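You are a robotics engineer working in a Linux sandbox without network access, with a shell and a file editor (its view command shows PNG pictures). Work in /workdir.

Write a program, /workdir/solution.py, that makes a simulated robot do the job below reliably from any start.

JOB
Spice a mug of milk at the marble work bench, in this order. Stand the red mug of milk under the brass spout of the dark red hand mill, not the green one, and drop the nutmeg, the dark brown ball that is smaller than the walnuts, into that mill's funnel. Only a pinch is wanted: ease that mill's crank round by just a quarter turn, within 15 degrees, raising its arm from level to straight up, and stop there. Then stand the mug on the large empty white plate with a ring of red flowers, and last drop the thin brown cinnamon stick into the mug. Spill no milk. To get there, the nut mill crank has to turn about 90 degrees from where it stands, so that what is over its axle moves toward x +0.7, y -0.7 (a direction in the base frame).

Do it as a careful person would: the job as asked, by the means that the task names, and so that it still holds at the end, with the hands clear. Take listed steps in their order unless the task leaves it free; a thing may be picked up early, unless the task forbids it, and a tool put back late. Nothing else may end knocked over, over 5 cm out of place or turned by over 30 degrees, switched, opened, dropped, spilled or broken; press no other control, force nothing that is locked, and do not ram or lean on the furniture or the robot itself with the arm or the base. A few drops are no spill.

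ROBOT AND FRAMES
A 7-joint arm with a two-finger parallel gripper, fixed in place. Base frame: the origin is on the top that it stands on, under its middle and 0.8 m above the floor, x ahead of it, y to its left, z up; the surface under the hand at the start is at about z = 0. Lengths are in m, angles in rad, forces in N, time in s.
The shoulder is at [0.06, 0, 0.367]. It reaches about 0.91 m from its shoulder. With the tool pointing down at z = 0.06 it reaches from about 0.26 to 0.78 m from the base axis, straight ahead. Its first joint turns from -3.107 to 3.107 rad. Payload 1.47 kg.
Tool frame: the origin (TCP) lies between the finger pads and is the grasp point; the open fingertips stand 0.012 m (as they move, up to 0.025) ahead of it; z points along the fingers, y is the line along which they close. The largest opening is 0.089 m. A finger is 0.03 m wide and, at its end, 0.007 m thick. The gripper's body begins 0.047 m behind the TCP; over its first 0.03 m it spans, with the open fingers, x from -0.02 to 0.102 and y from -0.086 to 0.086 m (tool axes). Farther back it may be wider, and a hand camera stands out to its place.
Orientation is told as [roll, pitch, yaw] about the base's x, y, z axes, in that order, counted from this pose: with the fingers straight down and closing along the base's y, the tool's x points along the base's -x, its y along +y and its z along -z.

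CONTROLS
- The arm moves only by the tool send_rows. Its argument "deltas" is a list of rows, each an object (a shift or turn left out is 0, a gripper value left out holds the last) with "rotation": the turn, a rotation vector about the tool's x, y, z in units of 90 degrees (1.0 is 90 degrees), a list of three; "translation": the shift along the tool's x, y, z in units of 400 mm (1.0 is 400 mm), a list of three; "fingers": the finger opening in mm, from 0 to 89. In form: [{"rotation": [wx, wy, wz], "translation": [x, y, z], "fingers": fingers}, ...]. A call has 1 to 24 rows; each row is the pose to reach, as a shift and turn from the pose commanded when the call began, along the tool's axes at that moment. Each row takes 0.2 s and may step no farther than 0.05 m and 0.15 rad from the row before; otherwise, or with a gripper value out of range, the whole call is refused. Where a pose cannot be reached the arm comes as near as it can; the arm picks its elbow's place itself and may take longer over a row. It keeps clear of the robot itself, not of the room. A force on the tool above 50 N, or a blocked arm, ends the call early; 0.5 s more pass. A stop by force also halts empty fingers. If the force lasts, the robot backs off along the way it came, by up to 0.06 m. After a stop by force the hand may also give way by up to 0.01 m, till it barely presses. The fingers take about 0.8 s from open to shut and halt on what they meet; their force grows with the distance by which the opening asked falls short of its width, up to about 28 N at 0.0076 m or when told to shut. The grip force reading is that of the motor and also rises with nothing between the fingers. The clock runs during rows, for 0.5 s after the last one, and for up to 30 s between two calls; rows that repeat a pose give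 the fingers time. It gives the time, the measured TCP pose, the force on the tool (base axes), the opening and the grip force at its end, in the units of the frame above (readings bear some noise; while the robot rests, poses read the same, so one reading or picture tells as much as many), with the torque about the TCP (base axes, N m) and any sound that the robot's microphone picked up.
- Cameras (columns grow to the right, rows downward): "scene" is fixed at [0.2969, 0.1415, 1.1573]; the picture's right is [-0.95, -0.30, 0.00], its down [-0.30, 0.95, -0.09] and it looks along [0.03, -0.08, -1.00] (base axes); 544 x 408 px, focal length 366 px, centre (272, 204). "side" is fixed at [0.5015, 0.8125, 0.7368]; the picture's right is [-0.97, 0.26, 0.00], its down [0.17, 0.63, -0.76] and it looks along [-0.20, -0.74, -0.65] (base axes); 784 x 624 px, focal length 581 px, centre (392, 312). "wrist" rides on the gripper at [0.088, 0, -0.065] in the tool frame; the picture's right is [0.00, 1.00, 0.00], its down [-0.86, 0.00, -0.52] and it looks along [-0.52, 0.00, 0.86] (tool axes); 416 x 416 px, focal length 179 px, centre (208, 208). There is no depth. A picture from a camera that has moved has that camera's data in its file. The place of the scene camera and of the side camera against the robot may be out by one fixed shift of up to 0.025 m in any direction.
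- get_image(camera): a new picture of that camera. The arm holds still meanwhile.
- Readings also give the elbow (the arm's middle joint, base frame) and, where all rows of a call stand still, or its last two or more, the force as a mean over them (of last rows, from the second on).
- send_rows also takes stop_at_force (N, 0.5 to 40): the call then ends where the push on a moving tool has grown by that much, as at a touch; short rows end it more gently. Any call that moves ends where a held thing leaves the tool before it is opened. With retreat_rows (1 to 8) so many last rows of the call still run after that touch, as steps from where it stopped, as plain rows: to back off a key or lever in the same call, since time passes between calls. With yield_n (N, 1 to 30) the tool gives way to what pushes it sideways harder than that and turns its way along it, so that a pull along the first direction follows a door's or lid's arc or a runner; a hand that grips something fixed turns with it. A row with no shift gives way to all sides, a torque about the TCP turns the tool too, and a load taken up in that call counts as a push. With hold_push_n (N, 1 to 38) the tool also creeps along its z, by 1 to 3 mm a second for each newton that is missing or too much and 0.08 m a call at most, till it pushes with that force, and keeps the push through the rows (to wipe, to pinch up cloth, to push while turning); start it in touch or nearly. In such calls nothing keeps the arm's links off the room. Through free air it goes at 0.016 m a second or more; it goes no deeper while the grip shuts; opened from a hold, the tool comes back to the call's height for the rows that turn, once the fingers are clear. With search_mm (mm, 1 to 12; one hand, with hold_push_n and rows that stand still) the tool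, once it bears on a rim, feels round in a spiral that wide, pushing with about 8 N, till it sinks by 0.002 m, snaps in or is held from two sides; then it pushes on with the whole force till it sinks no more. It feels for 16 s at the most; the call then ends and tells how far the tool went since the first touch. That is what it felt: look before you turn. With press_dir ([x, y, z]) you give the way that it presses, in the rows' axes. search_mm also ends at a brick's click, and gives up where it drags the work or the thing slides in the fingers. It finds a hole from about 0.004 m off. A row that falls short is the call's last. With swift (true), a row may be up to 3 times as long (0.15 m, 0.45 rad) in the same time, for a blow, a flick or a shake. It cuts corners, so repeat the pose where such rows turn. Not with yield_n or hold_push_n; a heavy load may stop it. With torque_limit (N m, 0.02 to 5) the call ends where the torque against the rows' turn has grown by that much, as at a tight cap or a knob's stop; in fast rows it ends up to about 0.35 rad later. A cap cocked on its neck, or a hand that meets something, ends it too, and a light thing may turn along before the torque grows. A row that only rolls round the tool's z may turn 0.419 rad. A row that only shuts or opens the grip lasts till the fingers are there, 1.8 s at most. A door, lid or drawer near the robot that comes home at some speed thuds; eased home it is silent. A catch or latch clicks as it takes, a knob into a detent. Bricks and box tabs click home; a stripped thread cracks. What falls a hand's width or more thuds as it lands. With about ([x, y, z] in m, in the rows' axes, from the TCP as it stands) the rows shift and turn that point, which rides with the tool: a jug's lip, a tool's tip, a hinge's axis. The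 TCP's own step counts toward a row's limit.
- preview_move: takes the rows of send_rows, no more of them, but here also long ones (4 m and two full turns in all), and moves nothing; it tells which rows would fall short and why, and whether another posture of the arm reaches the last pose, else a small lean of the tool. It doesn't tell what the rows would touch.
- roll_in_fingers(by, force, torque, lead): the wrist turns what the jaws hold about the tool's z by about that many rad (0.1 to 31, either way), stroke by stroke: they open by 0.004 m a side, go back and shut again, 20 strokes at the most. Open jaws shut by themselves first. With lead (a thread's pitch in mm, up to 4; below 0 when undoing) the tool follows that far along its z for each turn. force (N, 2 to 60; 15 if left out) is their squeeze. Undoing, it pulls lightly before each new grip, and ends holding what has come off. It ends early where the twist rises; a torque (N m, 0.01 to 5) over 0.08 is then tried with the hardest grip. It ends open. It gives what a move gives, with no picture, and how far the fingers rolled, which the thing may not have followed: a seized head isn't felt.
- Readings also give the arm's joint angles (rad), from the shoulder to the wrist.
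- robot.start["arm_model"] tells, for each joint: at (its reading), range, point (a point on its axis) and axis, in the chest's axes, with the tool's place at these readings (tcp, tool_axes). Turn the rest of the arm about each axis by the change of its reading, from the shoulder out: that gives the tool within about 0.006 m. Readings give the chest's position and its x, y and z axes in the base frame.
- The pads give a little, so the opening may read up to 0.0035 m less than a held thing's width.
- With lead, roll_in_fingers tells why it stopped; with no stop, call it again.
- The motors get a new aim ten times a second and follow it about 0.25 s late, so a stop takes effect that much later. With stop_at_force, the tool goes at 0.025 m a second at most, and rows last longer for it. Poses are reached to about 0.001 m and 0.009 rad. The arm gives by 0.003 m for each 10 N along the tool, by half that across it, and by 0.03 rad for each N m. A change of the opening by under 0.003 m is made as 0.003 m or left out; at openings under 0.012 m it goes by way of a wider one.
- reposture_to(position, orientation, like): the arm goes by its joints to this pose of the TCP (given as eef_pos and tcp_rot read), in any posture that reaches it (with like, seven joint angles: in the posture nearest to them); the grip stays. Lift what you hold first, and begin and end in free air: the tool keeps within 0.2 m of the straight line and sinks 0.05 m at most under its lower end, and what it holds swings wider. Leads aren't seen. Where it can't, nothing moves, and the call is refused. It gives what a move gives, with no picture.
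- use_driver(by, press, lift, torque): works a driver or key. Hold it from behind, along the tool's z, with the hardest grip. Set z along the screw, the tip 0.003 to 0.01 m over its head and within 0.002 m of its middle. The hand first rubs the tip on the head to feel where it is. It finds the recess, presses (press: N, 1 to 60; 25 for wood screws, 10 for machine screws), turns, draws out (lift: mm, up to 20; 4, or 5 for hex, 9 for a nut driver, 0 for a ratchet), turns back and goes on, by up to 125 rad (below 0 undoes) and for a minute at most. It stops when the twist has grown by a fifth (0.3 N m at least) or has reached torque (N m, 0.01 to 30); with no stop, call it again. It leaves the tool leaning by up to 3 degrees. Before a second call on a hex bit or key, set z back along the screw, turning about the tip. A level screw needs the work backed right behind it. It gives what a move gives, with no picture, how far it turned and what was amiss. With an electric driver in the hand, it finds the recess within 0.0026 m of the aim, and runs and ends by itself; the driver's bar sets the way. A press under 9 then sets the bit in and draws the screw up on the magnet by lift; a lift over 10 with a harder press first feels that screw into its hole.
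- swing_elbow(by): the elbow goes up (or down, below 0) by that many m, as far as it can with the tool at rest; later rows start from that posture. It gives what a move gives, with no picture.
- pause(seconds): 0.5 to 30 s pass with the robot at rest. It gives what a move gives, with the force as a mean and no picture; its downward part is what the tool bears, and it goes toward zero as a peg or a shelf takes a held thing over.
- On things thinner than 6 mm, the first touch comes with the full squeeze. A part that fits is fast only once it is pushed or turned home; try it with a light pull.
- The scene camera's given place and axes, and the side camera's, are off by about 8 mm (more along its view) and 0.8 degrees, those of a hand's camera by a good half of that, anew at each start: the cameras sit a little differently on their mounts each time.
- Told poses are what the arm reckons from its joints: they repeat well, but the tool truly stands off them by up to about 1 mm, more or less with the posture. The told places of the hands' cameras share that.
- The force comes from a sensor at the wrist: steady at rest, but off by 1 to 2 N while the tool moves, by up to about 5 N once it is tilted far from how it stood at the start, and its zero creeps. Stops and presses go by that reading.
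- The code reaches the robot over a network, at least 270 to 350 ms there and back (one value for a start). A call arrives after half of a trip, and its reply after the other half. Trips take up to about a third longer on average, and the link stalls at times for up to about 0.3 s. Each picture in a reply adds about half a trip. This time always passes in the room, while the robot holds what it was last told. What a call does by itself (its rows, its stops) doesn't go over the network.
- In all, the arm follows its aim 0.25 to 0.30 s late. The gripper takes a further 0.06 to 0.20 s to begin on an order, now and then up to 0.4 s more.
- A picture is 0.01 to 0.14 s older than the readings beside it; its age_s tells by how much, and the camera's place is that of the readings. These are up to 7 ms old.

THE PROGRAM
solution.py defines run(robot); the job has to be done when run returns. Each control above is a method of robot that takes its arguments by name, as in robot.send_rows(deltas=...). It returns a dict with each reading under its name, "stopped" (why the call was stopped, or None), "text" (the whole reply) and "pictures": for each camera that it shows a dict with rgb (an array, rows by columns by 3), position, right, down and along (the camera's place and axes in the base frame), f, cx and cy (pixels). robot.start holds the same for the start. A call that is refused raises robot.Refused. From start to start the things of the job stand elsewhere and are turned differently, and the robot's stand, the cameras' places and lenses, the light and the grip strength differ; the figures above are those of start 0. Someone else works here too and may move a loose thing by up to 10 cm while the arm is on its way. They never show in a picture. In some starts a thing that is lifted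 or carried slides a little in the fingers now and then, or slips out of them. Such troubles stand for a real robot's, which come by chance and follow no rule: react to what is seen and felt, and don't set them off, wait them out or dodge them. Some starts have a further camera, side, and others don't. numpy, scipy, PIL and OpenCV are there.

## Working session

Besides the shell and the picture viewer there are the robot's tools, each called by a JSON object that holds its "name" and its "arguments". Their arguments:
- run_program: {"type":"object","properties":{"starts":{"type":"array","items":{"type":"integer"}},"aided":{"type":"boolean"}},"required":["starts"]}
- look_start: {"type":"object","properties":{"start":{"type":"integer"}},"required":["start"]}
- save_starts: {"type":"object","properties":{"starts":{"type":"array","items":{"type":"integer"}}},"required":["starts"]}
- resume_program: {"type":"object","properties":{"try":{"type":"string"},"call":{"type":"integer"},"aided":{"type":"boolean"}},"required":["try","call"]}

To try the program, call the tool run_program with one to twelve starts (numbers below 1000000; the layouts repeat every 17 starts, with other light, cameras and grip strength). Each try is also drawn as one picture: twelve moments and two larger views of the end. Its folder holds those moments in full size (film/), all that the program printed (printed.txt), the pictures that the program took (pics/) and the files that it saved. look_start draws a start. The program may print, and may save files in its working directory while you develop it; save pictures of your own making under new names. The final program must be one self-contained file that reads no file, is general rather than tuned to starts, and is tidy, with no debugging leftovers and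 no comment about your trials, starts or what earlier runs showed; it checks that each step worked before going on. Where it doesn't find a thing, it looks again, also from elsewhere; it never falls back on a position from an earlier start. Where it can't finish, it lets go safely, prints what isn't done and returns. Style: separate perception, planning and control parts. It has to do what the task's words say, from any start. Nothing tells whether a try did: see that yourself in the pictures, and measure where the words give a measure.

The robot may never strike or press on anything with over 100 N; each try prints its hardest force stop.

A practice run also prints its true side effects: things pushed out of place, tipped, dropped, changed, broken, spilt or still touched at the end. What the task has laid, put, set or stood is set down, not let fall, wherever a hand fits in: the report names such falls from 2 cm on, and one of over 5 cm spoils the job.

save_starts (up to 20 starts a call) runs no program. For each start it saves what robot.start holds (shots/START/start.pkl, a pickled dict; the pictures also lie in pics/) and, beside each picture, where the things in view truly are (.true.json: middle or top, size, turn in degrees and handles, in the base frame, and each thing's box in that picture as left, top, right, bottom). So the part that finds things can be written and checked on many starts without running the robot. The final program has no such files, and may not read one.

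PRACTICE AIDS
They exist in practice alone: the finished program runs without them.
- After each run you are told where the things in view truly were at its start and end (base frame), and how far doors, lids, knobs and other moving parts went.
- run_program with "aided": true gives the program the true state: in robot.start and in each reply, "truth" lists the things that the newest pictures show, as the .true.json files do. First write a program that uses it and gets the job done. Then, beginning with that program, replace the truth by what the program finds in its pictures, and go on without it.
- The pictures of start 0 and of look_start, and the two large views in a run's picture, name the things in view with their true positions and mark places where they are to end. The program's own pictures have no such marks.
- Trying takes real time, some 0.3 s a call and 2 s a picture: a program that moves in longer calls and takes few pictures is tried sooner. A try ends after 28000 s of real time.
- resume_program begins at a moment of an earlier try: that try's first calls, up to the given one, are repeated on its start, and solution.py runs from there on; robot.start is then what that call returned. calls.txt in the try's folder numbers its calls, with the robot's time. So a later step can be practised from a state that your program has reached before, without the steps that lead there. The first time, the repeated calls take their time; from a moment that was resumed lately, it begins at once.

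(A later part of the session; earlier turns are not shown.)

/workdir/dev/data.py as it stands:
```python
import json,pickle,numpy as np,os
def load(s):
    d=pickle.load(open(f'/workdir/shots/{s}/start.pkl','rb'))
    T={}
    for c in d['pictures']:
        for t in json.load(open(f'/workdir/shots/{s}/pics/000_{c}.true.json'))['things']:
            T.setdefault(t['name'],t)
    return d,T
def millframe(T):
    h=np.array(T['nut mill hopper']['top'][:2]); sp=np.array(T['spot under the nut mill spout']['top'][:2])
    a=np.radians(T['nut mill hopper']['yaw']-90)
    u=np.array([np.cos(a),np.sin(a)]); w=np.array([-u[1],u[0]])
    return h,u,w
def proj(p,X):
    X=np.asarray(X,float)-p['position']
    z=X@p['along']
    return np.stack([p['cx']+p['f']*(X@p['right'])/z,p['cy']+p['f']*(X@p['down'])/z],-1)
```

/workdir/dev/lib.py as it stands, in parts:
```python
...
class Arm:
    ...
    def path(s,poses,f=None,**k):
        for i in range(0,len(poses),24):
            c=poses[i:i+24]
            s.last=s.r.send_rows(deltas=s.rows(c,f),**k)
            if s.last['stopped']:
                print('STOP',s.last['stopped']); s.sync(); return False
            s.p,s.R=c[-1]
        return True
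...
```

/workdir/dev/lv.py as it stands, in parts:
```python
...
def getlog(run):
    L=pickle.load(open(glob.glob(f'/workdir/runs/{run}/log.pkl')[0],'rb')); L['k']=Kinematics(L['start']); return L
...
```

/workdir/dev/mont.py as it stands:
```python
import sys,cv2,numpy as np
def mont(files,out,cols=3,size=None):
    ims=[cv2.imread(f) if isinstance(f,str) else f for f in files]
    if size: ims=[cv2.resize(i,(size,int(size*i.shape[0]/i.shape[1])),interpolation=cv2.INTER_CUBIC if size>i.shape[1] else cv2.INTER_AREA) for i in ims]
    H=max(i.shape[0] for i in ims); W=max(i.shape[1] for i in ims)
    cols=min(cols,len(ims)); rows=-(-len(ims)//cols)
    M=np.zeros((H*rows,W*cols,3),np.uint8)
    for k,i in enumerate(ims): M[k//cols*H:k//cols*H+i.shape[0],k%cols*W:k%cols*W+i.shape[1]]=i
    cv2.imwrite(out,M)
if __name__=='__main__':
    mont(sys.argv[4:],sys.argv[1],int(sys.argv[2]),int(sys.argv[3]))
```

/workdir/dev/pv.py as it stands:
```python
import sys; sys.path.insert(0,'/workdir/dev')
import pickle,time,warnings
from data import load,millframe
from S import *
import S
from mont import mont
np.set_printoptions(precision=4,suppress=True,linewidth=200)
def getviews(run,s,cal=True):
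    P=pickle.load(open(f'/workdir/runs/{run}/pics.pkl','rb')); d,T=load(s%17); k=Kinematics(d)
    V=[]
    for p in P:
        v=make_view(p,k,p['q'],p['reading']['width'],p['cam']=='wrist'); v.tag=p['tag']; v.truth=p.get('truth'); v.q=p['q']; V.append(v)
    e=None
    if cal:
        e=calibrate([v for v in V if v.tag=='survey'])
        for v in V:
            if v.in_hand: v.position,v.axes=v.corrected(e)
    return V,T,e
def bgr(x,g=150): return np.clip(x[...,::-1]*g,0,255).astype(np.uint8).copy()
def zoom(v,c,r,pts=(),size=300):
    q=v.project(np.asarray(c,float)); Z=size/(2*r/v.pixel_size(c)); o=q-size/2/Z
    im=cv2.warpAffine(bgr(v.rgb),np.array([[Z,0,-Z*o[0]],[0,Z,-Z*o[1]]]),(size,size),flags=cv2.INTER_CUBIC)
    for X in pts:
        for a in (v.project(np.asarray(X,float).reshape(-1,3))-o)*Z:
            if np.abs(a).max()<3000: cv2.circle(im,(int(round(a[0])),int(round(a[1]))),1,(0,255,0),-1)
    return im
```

```bash
cd /workdir && cat dev/lv.py && python3 dev/lv.py 008_start20 14 125 | cut -c1-210
```

```text
import sys; sys.path.insert(0,'/workdir/dev')
import pickle,glob,time
from S import *
import S
from mont import mont
from data import millframe
from pv import bgr,zoom
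np.set_printoptions(precision=3,suppress=True,linewidth=220)
def getlog(run):
    L=pickle.load(open(glob.glob(f'/workdir/runs/{run}/log.pkl')[0],'rb')); L['k']=Kinematics(L['start']); return L
def view(L,i,cal=True):
    p=L['pics'][i]; v=make_view(p['picture'],L['k'],p['q'],p['width'],True,p['load'])
    if cal: v.position,v.axes=v.corrected(L['error'])
    c=L['calls'][p['call']]; v.tag='<'.join(w for w in c['where'] if w not in('f','picture','see','attempt','run','_run','<module>','_run_code','_run_module_as_main'))[:60]; v.q=p['q']; v.things=p['things']
    v.truth={t['name']:t for t in c['reply'].get('truth') or []}; return v
def true_thing(T,n):
    t=T[n]; p=np.array(t['centre']); y=np.radians(t['yaw'])
    if 'mug' in n: p=p-0.015*heading(y); p[2]=t['foot_top_z'][0]
    return Thing(p,y)
def trace(L,a=0,b=999,full=False):
    for i,c in enumerate(L['calls']):
        if not a<=i<b: continue
        w='<'.join(w for w in c['where'] if w not in('f','_call','_rows','attempt','run','_run','try_to_go','go','reposture','<module>','_run_code','_run_module_as_main'))[:44]
        if 'refused' in c: print(i,w,'REFUSED',c['refused'][:40],np.array(c['args'].get('like',0)),np.array(c['args'].get('position',0))); continue
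        r=c['reply']
        if c['name']=='get_image': print(i,w,'PIC'); continue
        x=f"{i} {w} t{r['t']:.0f} p{np.array(r['eef_pos'])} w{r['width']*1000:.1f} g{r['grasp_force']:.0f} F{np.array(r['ft_force']).round(1)}"
        if c['name']=='reposture_to' or full: x+=f" q{np.array(r['joint angles']).round(2)}"
        if c['name']=='reposture_to': x+=f" dq{np.abs(np.array(r['joint angles'])-c['args']['like']).max():.2f}"
        print(x,r['stopped'] or '',*[l for l in r['text'].split('\n') if 'sound' in l or 'short' in l])
def sheet(L,idx,out='/workdir/v/m.png',cols=4,size=416):
    ims=[]
    for i in idx:
        v=view(L,i); im=bgr(v.rgb*(0.6+0.4*v.seen[...,None])); im=cv2.resize(im,(size,size)); cv2.putText(im,f'{i} {v.tag}',(3,14),0,0.42,(0,255,0),1); ims.append(im)
    if out: mont(ims,out,cols)
    return ims
if __name__=='__main__':
    L=getlog(sys.argv[1]); trace(L,*map(int,sys.argv[2:4]))
14 look_at<survey PIC
15 look_at<survey t43 p[ 0.169 -0.212  0.335] w88.9 g0 F[ 0.3  0.2 -0.4] q[-1.35 -0.39  0.08  2.39  0.18  1.63  2.37] dq0.03 
16 look_at<survey t44 p[ 0.098 -0.198  0.364] w88.9 g0 F[ 0.1  0.2 -0.3] q[-1.83 -0.85  0.38  2.54  0.16  1.62  2.58] dq0.02 
17 look_at<survey PIC
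18 take_mug<mug_to_mill t55 p[ 0.376 -0.17   0.338] w88.9 g0 F[ 0.   0.  -0.5] q[-0.82  0.04  0.46  1.96 -0.19  1.65  1.21] dq0.08 
19 take_mug<mug_to_mill t58 p[0.483 0.212 0.124] w88.9 g0 F[-0.2 -0.1 -0.3] q[ 0.35  0.92  0.38  1.38 -0.53  1.68 -0.17] dq0.01 
20 take_mug<mug_to_mill PIC
21 follow<take_mug<mug_to_mill t60 p[0.471 0.195 0.101] w88.9 g0 F[-0.1 -0.1 -0.2] 
22 feel<take_mug<mug_to_mill t64 p[0.45  0.159 0.056] w88.9 g0 F[-0.1 -0.3  0. ] 
23 grip<take_mug<mug_to_mill t66 p[0.45  0.159 0.056] w77.9 g27 F[ 0.  -0.1  0.1] 
24 follow<carry<bring_mug<mug_to_mill t68 p[0.45  0.158 0.092] w77.9 g28 F[-0.1 -0.4 -2.8] 
25 follow<carry<bring_mug<mug_to_mill t73 p[ 0.528 -0.07   0.092] w76.0 g26 F[0.  0.4 0.3] 
26 mug_hangs<carry<bring_mug<mug_to_mill t74 p[ 0.528 -0.07   0.092] w76.0 g25 F[-0.2 -0.1  0.2] 
27 mug_hangs<recover t75 p[ 0.528 -0.07   0.092] w76.0 g26 F[-0.4 -0.1  0.3] 
28 mug_hangs<recover t76 p[ 0.528 -0.07   0.092] w76.0 g26 F[-0.5 -0.1  0.3] 
29 grip<release_mug<recover t78 p[ 0.528 -0.07   0.092] w88.5 g0 F[-0.1 -0.6  0.3] 
30 follow<release_mug<recover t80 p[ 0.496 -0.014  0.16 ] w88.5 g0 F[-0.2 -0.3  0.2] 
31 look_at<locate<known<mug_to_mill t83 p[ 0.518 -0.067  0.173] w88.5 g0 F[-0.1  0.1  0. ] q[-0.19  0.13 -0.    2.52 -0.79  0.18  1.09] dq0.02 
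32 look_at<locate<known<mug_to_mill PIC
33 look_at<locate<known<mug_to_mill t85 p[0.487 0.001 0.172] w88.5 g0 F[-0.3 -0.2 -0.4] q[-0.01  0.05  0.05  2.55 -0.86  0.39  1.61] dq0.03 
34 look_at<locate<known<mug_to_mill PIC
35 take_mug<mug_to_mill t90 p[0.487 0.058 0.124] w88.5 g0 F[-0.4 -0.6  0. ] q[ 0.22  0.46  0.25  2.19 -1.01  1.09 -0.53] dq0.01 
36 take_mug<mug_to_mill PIC
37 follow<take_mug<mug_to_mill t92 p[0.49  0.037 0.101] w88.5 g0 F[-0.3  0.   0. ] 
38 feel<take_mug<mug_to_mill t97 p[ 0.498 -0.004  0.056] w88.5 g0 F[-0.5 -0.1 -0.1] 
39 grip<take_mug<mug_to_mill t99 p[ 0.498 -0.004  0.057] w77.5 g28 F[-0.9  0.   2.9] 
40 follow<carry<bring_mug<mug_to_mill t102 p[ 0.498 -0.004  0.092] w77.5 g28 F[-0.4 -0.2 -2.6] 
41 follow<carry<bring_mug<mug_to_mill t104 p[ 0.52  -0.075  0.092] w77.5 g28 F[-0.4  0.  -2.1] 
42 feel<bring_mug<mug_to_mill t106 p[ 0.52  -0.074  0.07 ] w77.5 g28 F[-0.3 -0.2 -2. ] 
43 follow<carry<bring_mug<mug_to_mill t109 p[ 0.572 -0.147  0.069] w77.5 g28 F[-0.5 -0.1 -2.3] 
44 feel<set_mug_down<bring_mug<mug_to_mill t111 p[ 0.573 -0.148  0.057] w77.5 g28 F[-0.3  0.1 -2.1] stopped in row 5: the force on the tool changed by as much as was asked; the commanded pose now lies on the ro
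45 grip<release_mug<set_mug_down<bring_mug<mug_ t112 p[ 0.573 -0.148  0.057] w88.9 g0 F[-0.8  0.2  0.2] 
46 follow<release_mug<set_mug_down<bring_mug<mu t114 p[ 0.536 -0.096  0.124] w88.9 g0 F[-0.4 -0.1  0. ] 
47 look_at<locate<known<mug_to_mill t117 p[ 0.556 -0.076  0.155] w88.9 g0 F[-0.1  0.1 -0.5] q[-0.33  0.35  0.22  2.16 -0.38  0.62 -1.65] dq0.02 
48 look_at<locate<known<mug_to_mill PIC
49 look_at<locate<known<pick<nutmeg_to_funnel t119 p[0.543 0.1   0.182] w88.9 g0 F[-0.2  0.3 -0.3] q[-0.42  0.39  0.51  2.07  0.28  0.83 -1.96] dq0.00 
50 look_at<locate<known<pick<nutmeg_to_funnel PIC
51 pick<nutmeg_to_funnel t122 p[0.539 0.115 0.126] w88.9 g0 F[-0.2  0.1 -0.2] q[ 0.11  0.41  0.12  2.15 -0.09  0.59 -2.6 ] dq0.00 
52 pick<nutmeg_to_funnel PIC
53 follow<pick<nutmeg_to_funnel t125 p[0.539 0.114 0.053] w47.5 g0 F[-0.2  0.  -0.2] 
54 feel<pick<nutmeg_to_funnel t128 p[0.54  0.114 0.026] w47.5 g0 F[-0.1  0.1  0.7] stopped in row 10: the force on the tool changed by as much as was asked; the commanded pose now lies on the row's line, as far
55 grip<pinch<pick<nutmeg_to_funnel t129 p[0.54  0.116 0.028] w20.1 g0 F[0.2 0.7 2.9] 
56 grip<pinch<pick<nutmeg_to_funnel t131 p[0.541 0.116 0.028] w17.5 g1 F[-0.1  0.9  3.2] 
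57 grip<pinch<pick<nutmeg_to_funnel t132 p[0.54  0.115 0.028] w17.1 g10 F[0.  1.1 3.3] 
58 follow<take_along<pick<nutmeg_to_funnel t134 p[0.539 0.114 0.125] w17.1 g10 F[-0.2  0.  -0.6] 
59 follow<take_along<bring_over<nutmeg_to_funne t139 p[ 0.637 -0.215  0.367] w17.1 g10 F[-0.2 -0.1 -0.3] 
60 nutmeg_to_funnel PIC
61 follow<take_along<let_drop<nutmeg_to_funnel t142 p[ 0.645 -0.222  0.274] w17.1 g10 F[-0.3  0.   0. ] 
62 grip<let_drop<nutmeg_to_funnel t143 p[ 0.645 -0.221  0.274] w33.8 g0 F[-0.2  0.  -0.1] 
63 follow<let_drop<nutmeg_to_funnel t145 p[ 0.638 -0.214  0.368] w33.8 g0 F[-0.3 -0.2 -0.2] 
64 grip<let_drop<nutmeg_to_funnel t147 p[ 0.638 -0.214  0.368] w88.9 g0 F[-0.1 -0.2  0. ] 
65 nutmeg_to_funnel PIC
66 look_at<locate<known<mug_to_mill<turn_crank t150 p[ 0.536 -0.084  0.255] w88.9 g0 F[-0.1  0.2 -0.3] q[-0.03  0.07 -0.1   2.21 -0.17  0.78 -2.11] dq0.00 
67 look_at<locate<known<mug_to_mill<turn_crank t151 p[ 0.536 -0.084  0.154] w88.9 g0 F[-0.3  0.4 -0.1] q[-0.04  0.28 -0.11  2.28 -0.2   0.5  -2.06] dq0.01 
68 look_at<locate<known<mug_to_mill<turn_crank PIC
69 turn_crank t156 p[ 0.445 -0.214  0.25 ] w88.9 g0 F[-0.2  0.   0.1] q[-0.96 -0.18  0.44  2.59 -2.31  0.19  0.97] dq0.09 
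70 read_crank<turn_crank PIC
71 follow<turn_crank t159 p[ 0.459 -0.228  0.232] w50.2 g0 F[-0.4  0.   0.2] 
72 feel<turn_crank t164 p[ 0.492 -0.259  0.195] w50.2 g0 F[-0.3 -0.3  0.1] 
73 grip<turn_crank t165 p[ 0.491 -0.259  0.195] w22.4 g28 F[-2.7  1.1  0.4] 
74 follow<turn_crank t171 p[ 0.552 -0.319  0.281] w22.4 g28 F[-5.   6.  -0.1] 
75 grip<turn_crank t173 p[ 0.552 -0.319  0.281] w49.8 g0 F[-0.3  0.2  0. ] 
76 follow<turn_crank t175 p[ 0.521 -0.291  0.355] w49.8 g0 F[-0.2 -0.1 -0.4] 
77 grip<turn_crank t177 p[ 0.521 -0.291  0.355] w88.9 g0 F[-0.3 -0.2 -0.3] 
78 read_crank<turn_crank PIC
79 look_at<locate<known<mug_to_plate t178 p[ 0.522 -0.29   0.395] w88.9 g0 F[-0.3  0.2 -0.2] q[-1.02 -0.14  0.48  2.2  -0.12  0.52 -1.24] dq0.01 
80 look_at<locate<known<mug_to_plate t180 p[0.558 0.031 0.222] w88.9 g0 F[-0.3  0.4  0.2] q[-0.74  0.18  0.79  2.27 -0.13  0.55 -1.31] dq0.04 
81 look_at<locate<known<mug_to_plate t181 p[0.38  0.324 0.173] w88.9 g0 F[ 0.4  0.1 -0.7] q[-0.54  0.52  1.19  2.35 -0.17  0.56 -1.36] dq0.01 
82 look_at<locate<known<mug_to_plate PIC
83 take_mug<mug_to_plate t185 p[0.467 0.129 0.09 ] w88.9 g0 F[-0.2  0.  -0.1] q[-0.28  0.46  0.61  2.31 -0.82  0.64 -1.03] dq0.01 
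84 take_mug<mug_to_plate t187 p[ 0.545 -0.089  0.125] w88.9 g0 F[ 0.  -0.3  0. ] q[-0.03  0.41  0.05  2.27 -1.48  0.72 -0.68] dq0.01 
85 take_mug<mug_to_plate PIC
86 follow<take_mug<mug_to_plate t189 p[ 0.553 -0.107  0.1  ] w88.9 g0 F[-0.1  0.   0.1] 
87 feel<take_mug<mug_to_plate t193 p[ 0.572 -0.147  0.057] w88.9 g0 F[-0.3 -0.4  0.2] 
88 grip<take_mug<mug_to_plate t195 p[ 0.572 -0.146  0.057] w73.7 g28 F[-0.3 -0.3  1. ] 
89 follow<carry<bring_mug<mug_to_plate t200 p[ 0.533 -0.065  0.098] w73.7 g28 F[-0.1  0.1 -2.4] 
90 follow<carry<bring_mug<mug_to_plate t205 p[0.37  0.341 0.099] w73.7 g28 F[-0.2  0.  -2.2] 
91 plate_under_mug<bring_mug<mug_to_plate PIC
92 follow<carry<bring_mug<mug_to_plate t207 p[0.364 0.344 0.098] w73.7 g28 F[-0.3  0.  -2.4] 
93 feel<set_mug_down<bring_mug<mug_to_plate t209 p[0.364 0.344 0.063] w73.7 g28 F[-0.3  0.3 -2.5] stopped in row 9: the force on the tool changed by as much as was asked; the commanded pose now lies on the row'
94 grip<release_mug<set_mug_down<bring_mug<mug_ t211 p[0.364 0.344 0.064] w88.9 g0 F[-0.2 -0.1  0. ] 
95 follow<release_mug<set_mug_down<bring_mug<mu t213 p[0.303 0.365 0.131] w88.9 g0 F[ 0.1 -0.1 -0.1] 
96 look_at<locate<known<mug_to_plate t216 p[0.355 0.338 0.179] w88.9 g0 F[ 0.1  0.2 -0.2] q[ 0.42  0.09  0.43  2.52 -0.89  0.32  1.4 ] dq0.01 
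97 look_at<locate<known<mug_to_plate PIC
98 mug_to_plate PIC
99 look_at<locate<known<pick<cinnamon_to_mug t219 p[0.339 0.28  0.152] w88.9 g0 F[ 0.2  0.3 -0.5] q[ 0.77  0.18 -0.32  2.55 -1.78 -0.29  0.65] dq0.02 
100 look_at<locate<known<pick<cinnamon_to_mug t221 p[0.21  0.073 0.179] w88.9 g0 F[ 0.5  0.2 -0.7] q[ 1.14  0.26 -1.08  2.56 -2.7  -0.9  -0.05] dq0.03 
101 look_at<locate<known<pick<cinnamon_to_mug PIC
102 pick<cinnamon_to_mug t224 p[0.21  0.073 0.219] w88.9 g0 F[-0.3  0.4 -0.7] q[ 1.3   0.05 -1.16  2.52 -2.91 -0.98  0.23] dq0.03 
103 pick<cinnamon_to_mug t227 p[0.211 0.101 0.126] w88.9 g0 F[ 0.6 -0.1 -0.5] q[ 1.72  0.58 -1.2   2.56 -2.55 -0.75  2.12] dq0.04 
104 pick<cinnamon_to_mug PIC
105 follow<pick<cinnamon_to_mug t230 p[0.202 0.085 0.055] w35.0 g0 F[ 0.   0.2 -0.1] 
106 feel<pick<cinnamon_to_mug t232 p[0.196 0.078 0.028] w35.0 g0 F[-0.3 -0.1  0.6] stopped in row 9: the force on the tool changed by as much as was asked; the commanded pose now lies on the row's line, as far 
107 grip<pinch<pick<cinnamon_to_mug t234 p[0.196 0.078 0.028] w12.9 g0 F[-0.8  0.6  1.2] 
108 grip<pinch<pick<cinnamon_to_mug t236 p[0.197 0.077 0.029] w9.9 g0 F[-0.2  0.1 -0.4] 
109 grip<pinch<pick<cinnamon_to_mug t237 p[0.197 0.077 0.029] w8.7 g7 F[ 0.2  0.1 -0.2] 
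110 grip<pinch<pick<cinnamon_to_mug t238 p[0.197 0.077 0.028] w8.4 g19 F[ 0.2 -0.3 -0.3] 
111 follow<take_along<pick<cinnamon_to_mug t241 p[0.213 0.102 0.126] w8.4 g19 F[-0.4  0.1 -0.5] 
112 follow<take_along<bring_over<cinnamon_to_mug t246 p[0.385 0.315 0.189] w8.4 g19 F[ 0.1  0.  -0.7] 
113 cinnamon_to_mug PIC
114 follow<take_along<let_drop<cinnamon_to_mug t249 p[0.379 0.326 0.099] w8.4 g18 F[-0.2  0.2 -0.4] 
115 grip<let_drop<cinnamon_to_mug t250 p[0.379 0.326 0.099] w27.4 g0 F[ 0.   0.3 -0.4] 
116 follow<let_drop<cinnamon_to_mug t252 p[0.383 0.316 0.19 ] w27.4 g0 F[ 0.1  0.5 -0.8] 
117 grip<let_drop<cinnamon_to_mug t254 p[0.384 0.316 0.19 ] w88.9 g0 F[ 0.   0.3 -1. ] 
118 look_at<check_no_stray<cinnamon_to_mug t255 p[0.373 0.334 0.209] w88.9 g0 F[ 0.2  0.  -0.4] q[ 0.98  0.62 -0.58  1.75 -2.29 -1.06  1.02] dq0.01 
119 look_at<check_no_stray<cinnamon_to_mug PIC
```

View /workdir/runs/008_start20/film.png

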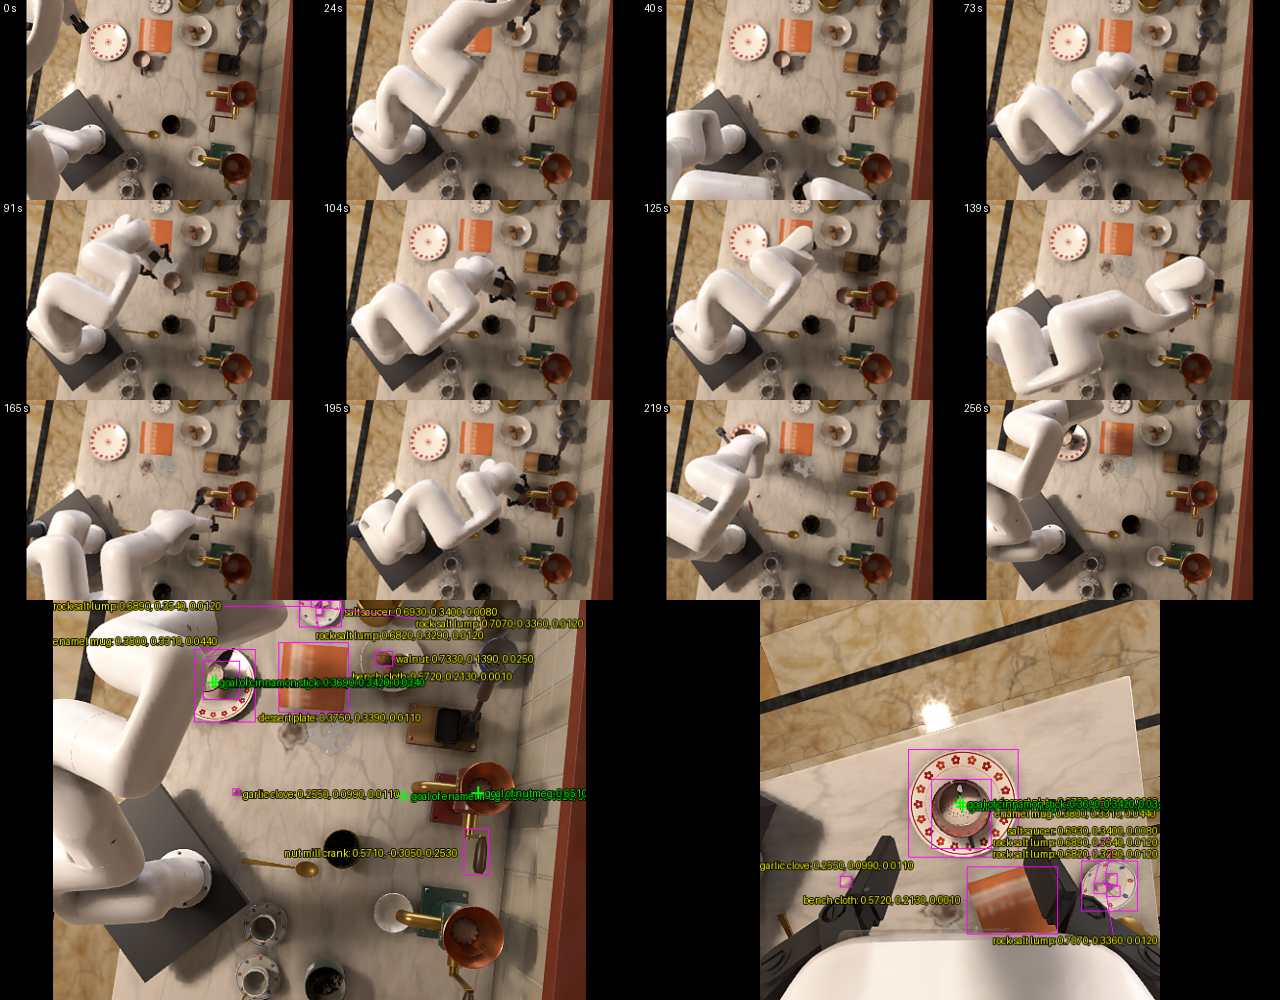

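```bash
cd /workdir && cat > /tmp/t.py <<'E'
import sys; sys.path.insert(0,'/workdir/dev')
from lv import *
L=getlog(sys.argv[1]); name=sys.argv[2]
for i in range(int(sys.argv[3]),int(sys.argv[4])):
    c=L['calls'][i]
    if 'reply' not in c: continue
    r=c['reply']; T={t['name']:t for t in r.get('truth') or []}
    t=[v for k,v in T.items() if name in k]
    print(i,c['name'],c['where'][1:4],'t%.1f'%r.get('t',0),np.array(r.get('eef_pos',0)),'w%.1f g%.0f'%(1000*r.get('width',0),r.get('grasp_force',0)),np.array(r.get('ft_force',0)).round(1),np.array(r.get('moment',0)).round(2),{k:v for k,v in t[0].items() if k in('centre','yaw','foot_top_z','tilt','size')} if t else None)
E
python3 /tmp/t.py 008_start20 mug 20 46; python3 - <<'E'
import sys; sys.path.insert(0,'/workdir/dev')
from lv import *
L=getlog('008_start20')
print(L['calls'][25]['reply']['text']); print([t for t in L['calls'][25]['reply']['truth'] if 'mug' in t['name']])
E
```

```text
20 get_image ['mug_to_mill', 'attempt', 'run'] t0.0 0 w0.0 g0 0 0 {'centre': [0.439, 0.144, 0.038], 'size': [0.11, 0.08, 0.075], 'yaw': -129.0, 'tilt': 0, 'foot_top_z': [0.0, 0.075]}
21 send_rows ['take_mug', 'mug_to_mill', 'attempt'] t59.5 [0.471 0.195 0.101] w88.9 g0 [-0.1 -0.1 -0.2] [ 0.03 -0.09  0.01] {'centre': [0.439, 0.144, 0.038], 'size': [0.11, 0.08, 0.075], 'yaw': -129.0, 'tilt': 0, 'foot_top_z': [0.0, 0.075]}
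22 send_rows ['take_mug', 'mug_to_mill', 'attempt'] t64.1 [0.45  0.159 0.056] w88.9 g0 [-0.1 -0.3  0. ] [ 0.06 -0.11  0.  ] {'centre': [0.439, 0.144, 0.038], 'size': [0.11, 0.08, 0.075], 'yaw': -129.0, 'tilt': 0, 'foot_top_z': [0.0, 0.075]}
23 send_rows ['take_mug', 'mug_to_mill', 'attempt'] t66.1 [0.45  0.159 0.056] w77.9 g27 [ 0.  -0.1  0.1] [ 0.04 -0.1   0.  ] {'centre': [0.439, 0.144, 0.038], 'size': [0.11, 0.08, 0.075], 'yaw': -129.0, 'tilt': 0, 'foot_top_z': [0.0, 0.075]}
24 send_rows ['carry', 'bring_mug', 'mug_to_mill'] t68.5 [0.45  0.158 0.092] w77.9 g28 [-0.1 -0.4 -2.8] [ 0.04 -0.07 -0.02] {'centre': [0.438, 0.143, 0.073], 'size': [0.11, 0.08, 0.075], 'yaw': -129.0, 'tilt': 0, 'foot_top_z': [0.035, 0.111]}
25 send_rows ['carry', 'bring_mug', 'mug_to_mill'] t72.6 [ 0.528 -0.07   0.092] w76.0 g26 [0.  0.4 0.3] [ 0.17 -0.13 -0.01] {'centre': [0.516, -0.061, 0.043], 'size': [0.11, 0.08, 0.075], 'yaw': -80.0, 'tilt': 40, 'foot_top_z': [-0.028, 0.113]}
26 pause ['carry', 'bring_mug', 'mug_to_mill'] t73.8 [ 0.528 -0.07   0.092] w76.0 g25 [-0.2 -0.1  0.2] [ 0.13 -0.06 -0.02] {'centre': [0.516, -0.061, 0.043], 'size': [0.11, 0.08, 0.075], 'yaw': -80.0, 'tilt': 40, 'foot_top_z': [-0.028, 0.113]}
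27 pause ['recover', 'attempt', 'run'] t75.1 [ 0.528 -0.07   0.092] w76.0 g26 [-0.4 -0.1  0.3] [ 0.13 -0.08  0.  ] {'centre': [0.516, -0.061, 0.043], 'size': [0.11, 0.08, 0.075], 'yaw': -80.0, 'tilt': 40, 'foot_top_z': [-0.028, 0.113]}
28 pause ['recover', 'attempt', 'run'] t76.5 [ 0.528 -0.07   0.092] w76.0 g26 [-0.5 -0.1  0.3] [ 0.12 -0.09  0.  ] {'centre': [0.516, -0.061, 0.043], 'size': [0.11, 0.08, 0.075], 'yaw': -80.0, 'tilt': 40, 'foot_top_z': [-0.028, 0.113]}
29 send_rows ['release_mug', 'recover', 'attempt'] t77.9 [ 0.528 -0.07   0.092] w88.5 g0 [-0.1 -0.6  0.3] [ 0.16 -0.05 -0.01] {'centre': [0.492, -0.022, 0.038], 'size': [0.11, 0.08, 0.075], 'yaw': -115.0, 'tilt': 0, 'foot_top_z': [0.0, 0.075]}
30 send_rows ['release_mug', 'recover', 'attempt'] t80.1 [ 0.496 -0.014  0.16 ] w88.5 g0 [-0.2 -0.3  0.2] [ 0.13 -0.06 -0.01] {'centre': [0.492, -0.022, 0.038], 'size': [0.11, 0.08, 0.075], 'yaw': -115.0, 'tilt': 0, 'foot_top_z': [0.0, 0.075]}
31 reposture_to ['look_at', 'locate', 'known'] t83.2 [ 0.518 -0.067  0.173] w88.5 g0 [-0.1  0.1  0. ] [ 0.03 -0.01 -0.03] {'centre': [0.492, -0.022, 0.038], 'size': [0.11, 0.08, 0.075], 'yaw': -115.0, 'tilt': 0, 'foot_top_z': [0.0, 0.075]}
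32 get_image ['locate', 'known', 'mug_to_mill'] t0.0 0 w0.0 g0 0 0 {'centre': [0.492, -0.022, 0.038], 'size': [0.11, 0.08, 0.075], 'yaw': -115.0, 'tilt': 0, 'foot_top_z': [0.0, 0.075]}
33 reposture_to ['look_at', 'locate', 'known'] t85.4 [0.487 0.001 0.172] w88.5 g0 [-0.3 -0.2 -0.4] [ 0.06 -0.07  0.  ] {'centre': [0.492, -0.022, 0.038], 'size': [0.11, 0.08, 0.075], 'yaw': -115.0, 'tilt': 0, 'foot_top_z': [0.0, 0.075]}
34 get_image ['locate', 'known', 'mug_to_mill'] t0.0 0 w0.0 g0 0 0 {'centre': [0.492, -0.022, 0.038], 'size': [0.11, 0.08, 0.075], 'yaw': -115.0, 'tilt': 0, 'foot_top_z': [0.0, 0.075]}
35 reposture_to ['go', 'take_mug', 'mug_to_mill'] t90.5 [0.487 0.058 0.124] w88.5 g0 [-0.4 -0.6  0. ] [ 0.13 -0.12  0.01] {'centre': [0.492, -0.022, 0.038], 'size': [0.11, 0.08, 0.075], 'yaw': -115.0, 'tilt': 0, 'foot_top_z': [0.0, 0.075]}
36 get_image ['mug_to_mill', 'attempt', 'run'] t0.0 0 w0.0 g0 0 0 {'centre': [0.492, -0.022, 0.038], 'size': [0.11, 0.08, 0.075], 'yaw': -115.0, 'tilt': 0, 'foot_top_z': [0.0, 0.075]}
37 send_rows ['take_mug', 'mug_to_mill', 'attempt'] t92.5 [0.49  0.037 0.101] w88.5 g0 [-0.3  0.   0. ] [ 0.08 -0.1  -0.01] {'centre': [0.492, -0.022, 0.038], 'size': [0.11, 0.08, 0.075], 'yaw': -115.0, 'tilt': 0, 'foot_top_z': [0.0, 0.075]}
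38 send_rows ['take_mug', 'mug_to_mill', 'attempt'] t97.0 [ 0.498 -0.004  0.056] w88.5 g0 [-0.5 -0.1 -0.1] [ 0.07 -0.12  0.02] {'centre': [0.492, -0.022, 0.038], 'size': [0.11, 0.08, 0.075], 'yaw': -115.0, 'tilt': 0, 'foot_top_z': [0.0, 0.075]}
39 send_rows ['take_mug', 'mug_to_mill', 'attempt'] t99.0 [ 0.498 -0.004  0.057] w77.5 g28 [-0.9  0.   2.9] [ 0.   -0.03 -0.01] {'centre': [0.493, -0.022, 0.038], 'size': [0.11, 0.08, 0.075], 'yaw': -115.0, 'tilt': 0, 'foot_top_z': [0.0, 0.075]}
40 send_rows ['carry', 'bring_mug', 'mug_to_mill'] t101.7 [ 0.498 -0.004  0.092] w77.5 g28 [-0.4 -0.2 -2.6] [ 0.07 -0.13  0.  ] {'centre': [0.492, -0.022, 0.073], 'size': [0.11, 0.08, 0.075], 'yaw': -115.0, 'tilt': 1, 'foot_top_z': [0.034, 0.111]}
41 send_rows ['carry', 'bring_mug', 'mug_to_mill'] t103.9 [ 0.52  -0.075  0.092] w77.5 g28 [-0.4  0.  -2.1] [ 0.1  -0.08 -0.02] {'centre': [0.522, -0.094, 0.073], 'size': [0.11, 0.08, 0.075], 'yaw': -90.0, 'tilt': 0, 'foot_top_z': [0.035, 0.111]}
42 send_rows ['bring_mug', 'mug_to_mill', 'attempt'] t106.4 [ 0.52  -0.074  0.07 ] w77.5 g28 [-0.3 -0.2 -2. ] [ 0.13 -0.05 -0.02] {'centre': [0.522, -0.093, 0.051], 'size': [0.11, 0.08, 0.075], 'yaw': -90.0, 'tilt': 0, 'foot_top_z': [0.013, 0.089]}
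43 send_rows ['carry', 'bring_mug', 'mug_to_mill'] t109.0 [ 0.572 -0.147  0.069] w77.5 g28 [-0.5 -0.1 -2.3] [ 0.09 -0.1   0.  ] {'centre': [0.575, -0.166, 0.05], 'size': [0.11, 0.08, 0.075], 'yaw': -89.0, 'tilt': 0, 'foot_top_z': [0.012, 0.088]}
44 send_rows ['set_mug_down', 'bring_mug', 'mug_to_mill'] t110.8 [ 0.573 -0.148  0.057] w77.5 g28 [-0.3  0.1 -2.1] [ 0.08 -0.07 -0.03] {'centre': [0.575, -0.167, 0.038], 'size': [0.11, 0.08, 0.075], 'yaw': -89.0, 'tilt': 0, 'foot_top_z': [0.0, 0.076]}
45 send_rows ['release_mug', 'set_mug_down', 'bring_mug'] t112.1 [ 0.573 -0.148  0.057] w88.9 g0 [-0.8  0.2  0.2] [ 0.07 -0.12  0.  ] {'centre': [0.575, -0.166, 0.038], 'size': [0.11, 0.08, 0.075], 'yaw': -89.0, 'tilt': 0, 'foot_top_z': [0.0, 0.075]}
t: 72.6
eef_pos: [0.5281, -0.0696, 0.0924]
tcp_rot: [0.004, -0.785, -1.052]
ft_force: [0.0, 0.4, 0.3]
moment: [0.17, -0.13, -0.01]
width: 0.076
grasp_force: 26.0
joint angles: [-0.059, 0.464, 0.124, 2.318, -1.667, 0.735, -0.525]
elbow: [0.2381, -0.004, 0.6059]
joints allow a turn about the tool's z of: [3.491, -2.443]
chest position: [-0.0001, -0.0001, 0.3671]
chest axes: [[1.0, 0.0, 0.0], [0.0, 1.0, 0.0], [0.0, 0.0, 1.0]]
[{'name': 'enamel mug', 'centre': [0.516, -0.061, 0.043], 'size': [0.11, 0.08, 0.075], 'yaw': -80.0, 'tilt': 40, 'foot_top_z': [-0.028, 0.113]}]
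```

```bash
cd /workdir && python3 dev/lv.py 008_start18 17 75 | cut -c1-190; python3 /tmp/t.py 008_start18 mug 20 40
```

```text
17 look_at<survey PIC
18 take_mug<mug_to_mill t58 p[ 0.338 -0.168  0.342] w88.8 g0 F[0.3 0.3 0. ] q[-0.97  0.24  0.48  1.8  -0.08  1.96  0.63] dq0.00 
19 take_mug<mug_to_mill t61 p[0.46  0.207 0.124] w88.8 g0 F[0.2 0.4 0.2] q[ 0.23  0.89  0.54  1.51 -0.61  1.67 -0.08] dq0.02 
20 take_mug<mug_to_mill PIC
21 follow<take_mug<mug_to_mill t64 p[0.448 0.19  0.102] w88.8 g0 F[0.4 0.1 0.3] 
22 feel<take_mug<mug_to_mill t69 p[0.427 0.154 0.056] w88.8 g0 F[0.2 0.4 0.2] 
23 grip<take_mug<mug_to_mill t71 p[0.427 0.154 0.056] w76.8 g28 F[0.  0.2 0.3] 
24 follow<carry<bring_mug<mug_to_mill t74 p[0.426 0.154 0.091] w75.2 g27 F[ 0.5  0.3 -2.3] 
25 follow<carry<bring_mug<mug_to_mill t78 p[ 0.535 -0.064  0.093] w75.2 g28 F[ 0.  0. -2.] 
26 feel<bring_mug<mug_to_mill t80 p[ 0.535 -0.064  0.085] w75.2 g27 F[ 0.2  0.2 -2.3] stopped in row 4: the force on the tool changed by as much as was asked; the commanded pose now lies on 
27 feel<set_mug_down<bring_mug<mug_to_mill t81 p[ 0.535 -0.064  0.085] w74.8 g27 F[ 0.4 -0.1 -2.5] stopped in row 2: the force on the tool changed by as much as was asked; the commanded pose
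28 grip<release_mug<set_mug_down<bring_mug<mug_ t82 p[ 0.536 -0.063  0.085] w88.4 g0 F[0.2 0.  0. ] 
29 follow<release_mug<set_mug_down<bring_mug<mu t84 p[ 0.509 -0.006  0.153] w88.4 g0 F[0.2 0.1 0. ] 
30 grip<recover t86 p[ 0.509 -0.006  0.153] w88.4 g0 F[ 0.2  0.1 -0.2] 
31 look_at<locate<known<mug_to_mill t88 p[ 0.524 -0.064  0.172] w88.4 g0 F[ 0.1 -0.2 -0.5] q[-0.44  0.14  0.22  2.54 -0.61  0.08  0.64] dq0.02 
32 look_at<locate<known<mug_to_mill PIC
33 take_mug<mug_to_mill t93 p[ 0.51  -0.006  0.124] w88.4 g0 F[ 0.2  0.1 -0.2] q[-0.06  0.39  0.33  2.34 -1.39  0.9  -0.6 ] dq0.03 
34 take_mug<mug_to_mill PIC
35 follow<take_mug<mug_to_mill t95 p[ 0.519 -0.026  0.101] w88.4 g0 F[0.3 0.1 0.1] 
36 feel<take_mug<mug_to_mill t99 p[ 0.537 -0.063  0.057] w88.4 g0 F[0.2 0.2 0. ] 
37 grip<take_mug<mug_to_mill t102 p[ 0.536 -0.062  0.056] w74.0 g27 F[ 0.2  0.2 -0.1] 
38 follow<carry<bring_mug<mug_to_mill t105 p[ 0.536 -0.062  0.092] w73.2 g25 F[ 0.2  0.2 -2.4] 
39 follow<carry<bring_mug<mug_to_mill t106 p[ 0.528 -0.068  0.092] w73.2 g26 F[ 0.5  0.2 -2.1] 
40 feel<bring_mug<mug_to_mill t108 p[ 0.529 -0.068  0.07 ] w73.2 g26 F[ 0.3  0.2 -2.3] 
41 follow<carry<bring_mug<mug_to_mill t111 p[ 0.573 -0.146  0.07 ] w73.2 g26 F[ 0.3  0.2 -2.4] 
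42 feel<set_mug_down<bring_mug<mug_to_mill t113 p[ 0.573 -0.146  0.058] w73.2 g25 F[ 0.3  0.1 -2.3] stopped in row 5: the force on the tool changed by as much as was asked; the commanded pos
43 grip<release_mug<set_mug_down<bring_mug<mug_ t114 p[ 0.573 -0.146  0.058] w88.4 g0 F[ 0.4  0.3 -0.1] 
44 follow<release_mug<set_mug_down<bring_mug<mu t117 p[ 0.541 -0.091  0.126] w88.4 g0 F[ 0.3  0.1 -0.2] 
45 look_at<locate<known<mug_to_mill t119 p[ 0.555 -0.074  0.154] w88.4 g0 F[ 0.4  0.  -0.2] q[-0.48  0.37  0.38  2.15 -0.48  0.64 -1.58] dq0.01 
46 look_at<locate<known<mug_to_mill PIC
47 look_at<locate<known<pick<nutmeg_to_funnel t122 p[ 0.393 -0.039  0.182] w88.4 g0 F[ 0.5  0.  -0.4] q[-0.51  0.02  0.24  2.46  0.32  0.97 -2.6 ] dq0.06 
48 look_at<locate<known<pick<nutmeg_to_funnel PIC
49 pick<nutmeg_to_funnel t126 p[ 0.42  -0.069  0.121] w88.4 g0 F[ 0.5  0.2 -0.1] q[-1.23  0.52  0.91  2.29 -0.2   0.92 -2.41] dq0.01 
50 pick<nutmeg_to_funnel PIC
51 pick<nutmeg_to_funnel t129 p[0.553 0.142 0.127] w88.4 g0 F[ 0.4 -0.2 -0.2] q[-0.31  0.55  0.61  2.05 -0.49  0.7  -2.14] dq0.01 
52 pick<nutmeg_to_funnel PIC
53 grip<recover t131 p[0.553 0.142 0.127] w88.4 g0 F[ 0.5 -0.3 -0.3] 
54 look_at<locate<known<pick<nutmeg_to_funnel t133 p[0.624 0.137 0.164] w88.4 g0 F[ 0.2  0.2 -0.2] q[-0.21  0.56  0.51  1.89 -0.54  0.68 -2.25] dq0.00 
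55 look_at<locate<known<pick<nutmeg_to_funnel PIC
56 look_at<locate<known<pick<nutmeg_to_funnel t137 p[0.606 0.21  0.292] w88.4 g0 F[ 0.1  0.  -0.1] q[0.19 0.49 0.14 1.48 0.12 1.26 0.38] dq0.01 
57 look_at<locate<known<pick<nutmeg_to_funnel t140 p[0.699 0.118 0.271] w88.4 g0 F[ 0.1  0.  -0.2] q[ 0.39  0.81 -0.13  1.06 -0.29  1.41  1.93] dq0.03 
58 look_at<locate<known<pick<nutmeg_to_funnel PIC
59 grip<recover t142 p[0.699 0.118 0.27 ] w88.4 g0 F[ 0.3  0.  -0.1] 
60 look_at<locate<known<pick<nutmeg_to_funnel t145 p[0.654 0.181 0.401] w88.4 g0 F[ 0.5 -0.1 -0.1] q[ 0.41  0.4  -0.06  1.35 -0.18  1.26  1.92] dq0.01 
61 look_at<locate<known<pick<nutmeg_to_funnel t148 p[ 0.553 -0.041  0.261] w88.4 g0 F[0.4 0.2 0.1] q[ 0.27  0.43 -0.32  1.66 -0.08  1.4   2.61] dq0.01 
62 look_at<locate<known<pick<nutmeg_to_funnel PIC
63 look_at<locate<known<pick<nutmeg_to_funnel t150 p[ 0.397 -0.017  0.182] w88.4 g0 F[ 1.1 -0.2  0.3] q[ 0.38  0.04 -0.29  2.44 -0.28  0.99  2.65] dq0.02 
64 look_at<locate<known<pick<nutmeg_to_funnel PIC
65 pick<nutmeg_to_funnel t153 p[ 0.398 -0.014  0.128] w88.4 g0 F[0.5 0.3 0.1] q[ 0.32  0.07 -0.32  2.63 -0.16  0.56  2.5 ] dq0.01 
66 pick<nutmeg_to_funnel PIC
67 follow<pick<nutmeg_to_funnel t157 p[ 0.39  -0.023  0.055] w48.4 g0 F[0.5 0.  0.1] 
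68 feel<pick<nutmeg_to_funnel t160 p[ 0.387 -0.026  0.025] w48.4 g0 F[0.1 0.4 0.9] stopped in row 10: the force on the tool changed by as much as was asked; the commanded pose now lies on th
69 grip<pinch<pick<nutmeg_to_funnel t161 p[ 0.388 -0.027  0.027] w22.8 g7 F[-0.1 -0.1  5.8] 
70 grip<pinch<pick<nutmeg_to_funnel t163 p[ 0.388 -0.026  0.027] w22.0 g14 F[0.9 1.4 5.3] 
71 follow<take_along<pick<nutmeg_to_funnel t165 p[ 0.398 -0.016  0.126] w21.2 g12 F[ 0.2 -0.1 -0.4] 
72 follow<take_along<bring_over<nutmeg_to_funne t170 p[ 0.575 -0.106  0.246] w20.8 g11 F[0.1 0.1 0. ] 
73 follow<take_along<bring_over<nutmeg_to_funne t173 p[ 0.637 -0.215  0.366] w20.8 g11 F[ 0.4 -0.2 -0.2] 
74 nutmeg_to_funnel PIC
20 get_image ['mug_to_mill', 'attempt', 'run'] t0.0 0 w0.0 g0 0 0 {'centre': [0.411, 0.142, 0.038], 'size': [0.11, 0.08, 0.075], 'yaw': -153.0, 'tilt': 0, 'foot_top_z': [0.0, 0.075]}
21 send_rows ['take_mug', 'mug_to_mill', 'attempt'] t64.0 [0.448 0.19  0.102] w88.8 g0 [0.4 0.1 0.3] [ 0.    0.03 -0.04] {'centre': [0.411, 0.142, 0.038], 'size': [0.11, 0.08, 0.075], 'yaw': -153.0, 'tilt': 0, 'foot_top_z': [0.0, 0.075]}
22 send_rows ['take_mug', 'mug_to_mill', 'attempt'] t68.7 [0.427 0.154 0.056] w88.8 g0 [0.2 0.4 0.2] [-0.02  0.01  0.  ] {'centre': [0.411, 0.142, 0.038], 'size': [0.11, 0.08, 0.075], 'yaw': -153.0, 'tilt': 0, 'foot_top_z': [0.0, 0.075]}
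23 send_rows ['take_mug', 'mug_to_mill', 'attempt'] t70.8 [0.427 0.154 0.056] w76.8 g28 [0.  0.2 0.3] [-0.03  0.01 -0.01] {'centre': [0.41, 0.142, 0.038], 'size': [0.11, 0.08, 0.075], 'yaw': -153.0, 'tilt': 0, 'foot_top_z': [0.0, 0.075]}
24 send_rows ['carry', 'bring_mug', 'mug_to_mill'] t73.9 [0.426 0.154 0.091] w75.2 g27 [ 0.5  0.3 -2.3] [-0.02  0.04 -0.04] {'centre': [0.411, 0.14, 0.044], 'size': [0.11, 0.08, 0.075], 'yaw': -146.0, 'tilt': 2, 'foot_top_z': [0.004, 0.084]}
25 send_rows ['carry', 'bring_mug', 'mug_to_mill'] t77.8 [ 0.535 -0.064  0.093] w75.2 g28 [ 0.  0. -2.] [ 0.04  0.03 -0.02] {'centre': [0.537, -0.084, 0.046], 'size': [0.11, 0.08, 0.075], 'yaw': -92.0, 'tilt': 2, 'foot_top_z': [0.007, 0.086]}
26 send_rows ['bring_mug', 'mug_to_mill', 'attempt'] t79.5 [ 0.535 -0.064  0.085] w75.2 g27 [ 0.2  0.2 -2.3] [ 0.01  0.03 -0.04] {'centre': [0.538, -0.084, 0.038], 'size': [0.11, 0.08, 0.075], 'yaw': -92.0, 'tilt': 2, 'foot_top_z': [-0.001, 0.078]}
27 send_rows ['set_mug_down', 'bring_mug', 'mug_to_mill'] t80.8 [ 0.535 -0.064  0.085] w74.8 g27 [ 0.4 -0.1 -2.5] [ 0.03  0.05 -0.05] {'centre': [0.538, -0.084, 0.038], 'size': [0.11, 0.08, 0.075], 'yaw': -92.0, 'tilt': 1, 'foot_top_z': [-0.001, 0.077]}
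28 send_rows ['release_mug', 'set_mug_down', 'bring_mug'] t82.1 [ 0.536 -0.063  0.085] w88.4 g0 [0.2 0.  0. ] [ 0.01  0.03 -0.04] {'centre': [0.538, -0.083, 0.038], 'size': [0.11, 0.08, 0.075], 'yaw': -91.0, 'tilt': 0, 'foot_top_z': [0.0, 0.075]}
29 send_rows ['release_mug', 'set_mug_down', 'bring_mug'] t84.5 [ 0.509 -0.006  0.153] w88.4 g0 [0.2 0.1 0. ] [ 0.01  0.02 -0.04] {'centre': [0.538, -0.083, 0.038], 'size': [0.11, 0.08, 0.075], 'yaw': -91.0, 'tilt': 0, 'foot_top_z': [0.0, 0.075]}
30 send_rows ['recover', 'attempt', 'run'] t85.6 [ 0.509 -0.006  0.153] w88.4 g0 [ 0.2  0.1 -0.2] [-0.01  0.   -0.04] {'centre': [0.538, -0.083, 0.038], 'size': [0.11, 0.08, 0.075], 'yaw': -91.0, 'tilt': 0, 'foot_top_z': [0.0, 0.075]}
31 reposture_to ['look_at', 'locate', 'known'] t88.3 [ 0.524 -0.064  0.172] w88.4 g0 [ 0.1 -0.2 -0.5] [ 0.04 -0.01  0.  ] {'centre': [0.538, -0.083, 0.038], 'size': [0.11, 0.08, 0.075], 'yaw': -91.0, 'tilt': 0, 'foot_top_z': [0.0, 0.075]}
32 get_image ['locate', 'known', 'mug_to_mill'] t0.0 0 w0.0 g0 0 0 {'centre': [0.538, -0.083, 0.038], 'size': [0.11, 0.08, 0.075], 'yaw': -91.0, 'tilt': 0, 'foot_top_z': [0.0, 0.075]}
33 reposture_to ['go', 'take_mug', 'mug_to_mill'] t92.7 [ 0.51  -0.006  0.124] w88.4 g0 [ 0.2  0.1 -0.2] [-0.03  0.02 -0.04] {'centre': [0.538, -0.083, 0.038], 'size': [0.11, 0.08, 0.075], 'yaw': -91.0, 'tilt': 0, 'foot_top_z': [0.0, 0.075]}
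34 get_image ['mug_to_mill', 'attempt', 'run'] t0.0 0 w0.0 g0 0 0 {'centre': [0.538, -0.083, 0.038], 'size': [0.11, 0.08, 0.075], 'yaw': -91.0, 'tilt': 0, 'foot_top_z': [0.0, 0.075]}
35 send_rows ['take_mug', 'mug_to_mill', 'attempt'] t94.7 [ 0.519 -0.026  0.101] w88.4 g0 [0.3 0.1 0.1] [ 0.02  0.06 -0.05] {'centre': [0.538, -0.083, 0.038], 'size': [0.11, 0.08, 0.075], 'yaw': -91.0, 'tilt': 0, 'foot_top_z': [0.0, 0.075]}
36 send_rows ['take_mug', 'mug_to_mill', 'attempt'] t99.3 [ 0.537 -0.063  0.057] w88.4 g0 [0.2 0.2 0. ] [-0.01  0.02 -0.03] {'centre': [0.538, -0.083, 0.038], 'size': [0.11, 0.08, 0.075], 'yaw': -91.0, 'tilt': 0, 'foot_top_z': [0.0, 0.075]}
37 send_rows ['take_mug', 'mug_to_mill', 'attempt'] t101.6 [ 0.536 -0.062  0.056] w74.0 g27 [ 0.2  0.2 -0.1] [-0.01  0.03 -0.04] {'centre': [0.539, -0.082, 0.038], 'size': [0.11, 0.08, 0.075], 'yaw': -90.0, 'tilt': 0, 'foot_top_z': [0.0, 0.076]}
38 send_rows ['carry', 'bring_mug', 'mug_to_mill'] t104.6 [ 0.536 -0.062  0.092] w73.2 g25 [ 0.2  0.2 -2.4] [ 0.    0.03 -0.05] {'centre': [0.539, -0.081, 0.073], 'size': [0.11, 0.08, 0.075], 'yaw': -88.0, 'tilt': 3, 'foot_top_z': [0.032, 0.114]}
39 send_rows ['carry', 'bring_mug', 'mug_to_mill'] t106.0 [ 0.528 -0.068  0.092] w73.2 g26 [ 0.5  0.2 -2.1] [ 0.01  0.08 -0.07] {'centre': [0.533, -0.087, 0.073], 'size': [0.11, 0.08, 0.075], 'yaw': -83.0, 'tilt': 3, 'foot_top_z': [0.033, 0.114]}
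```

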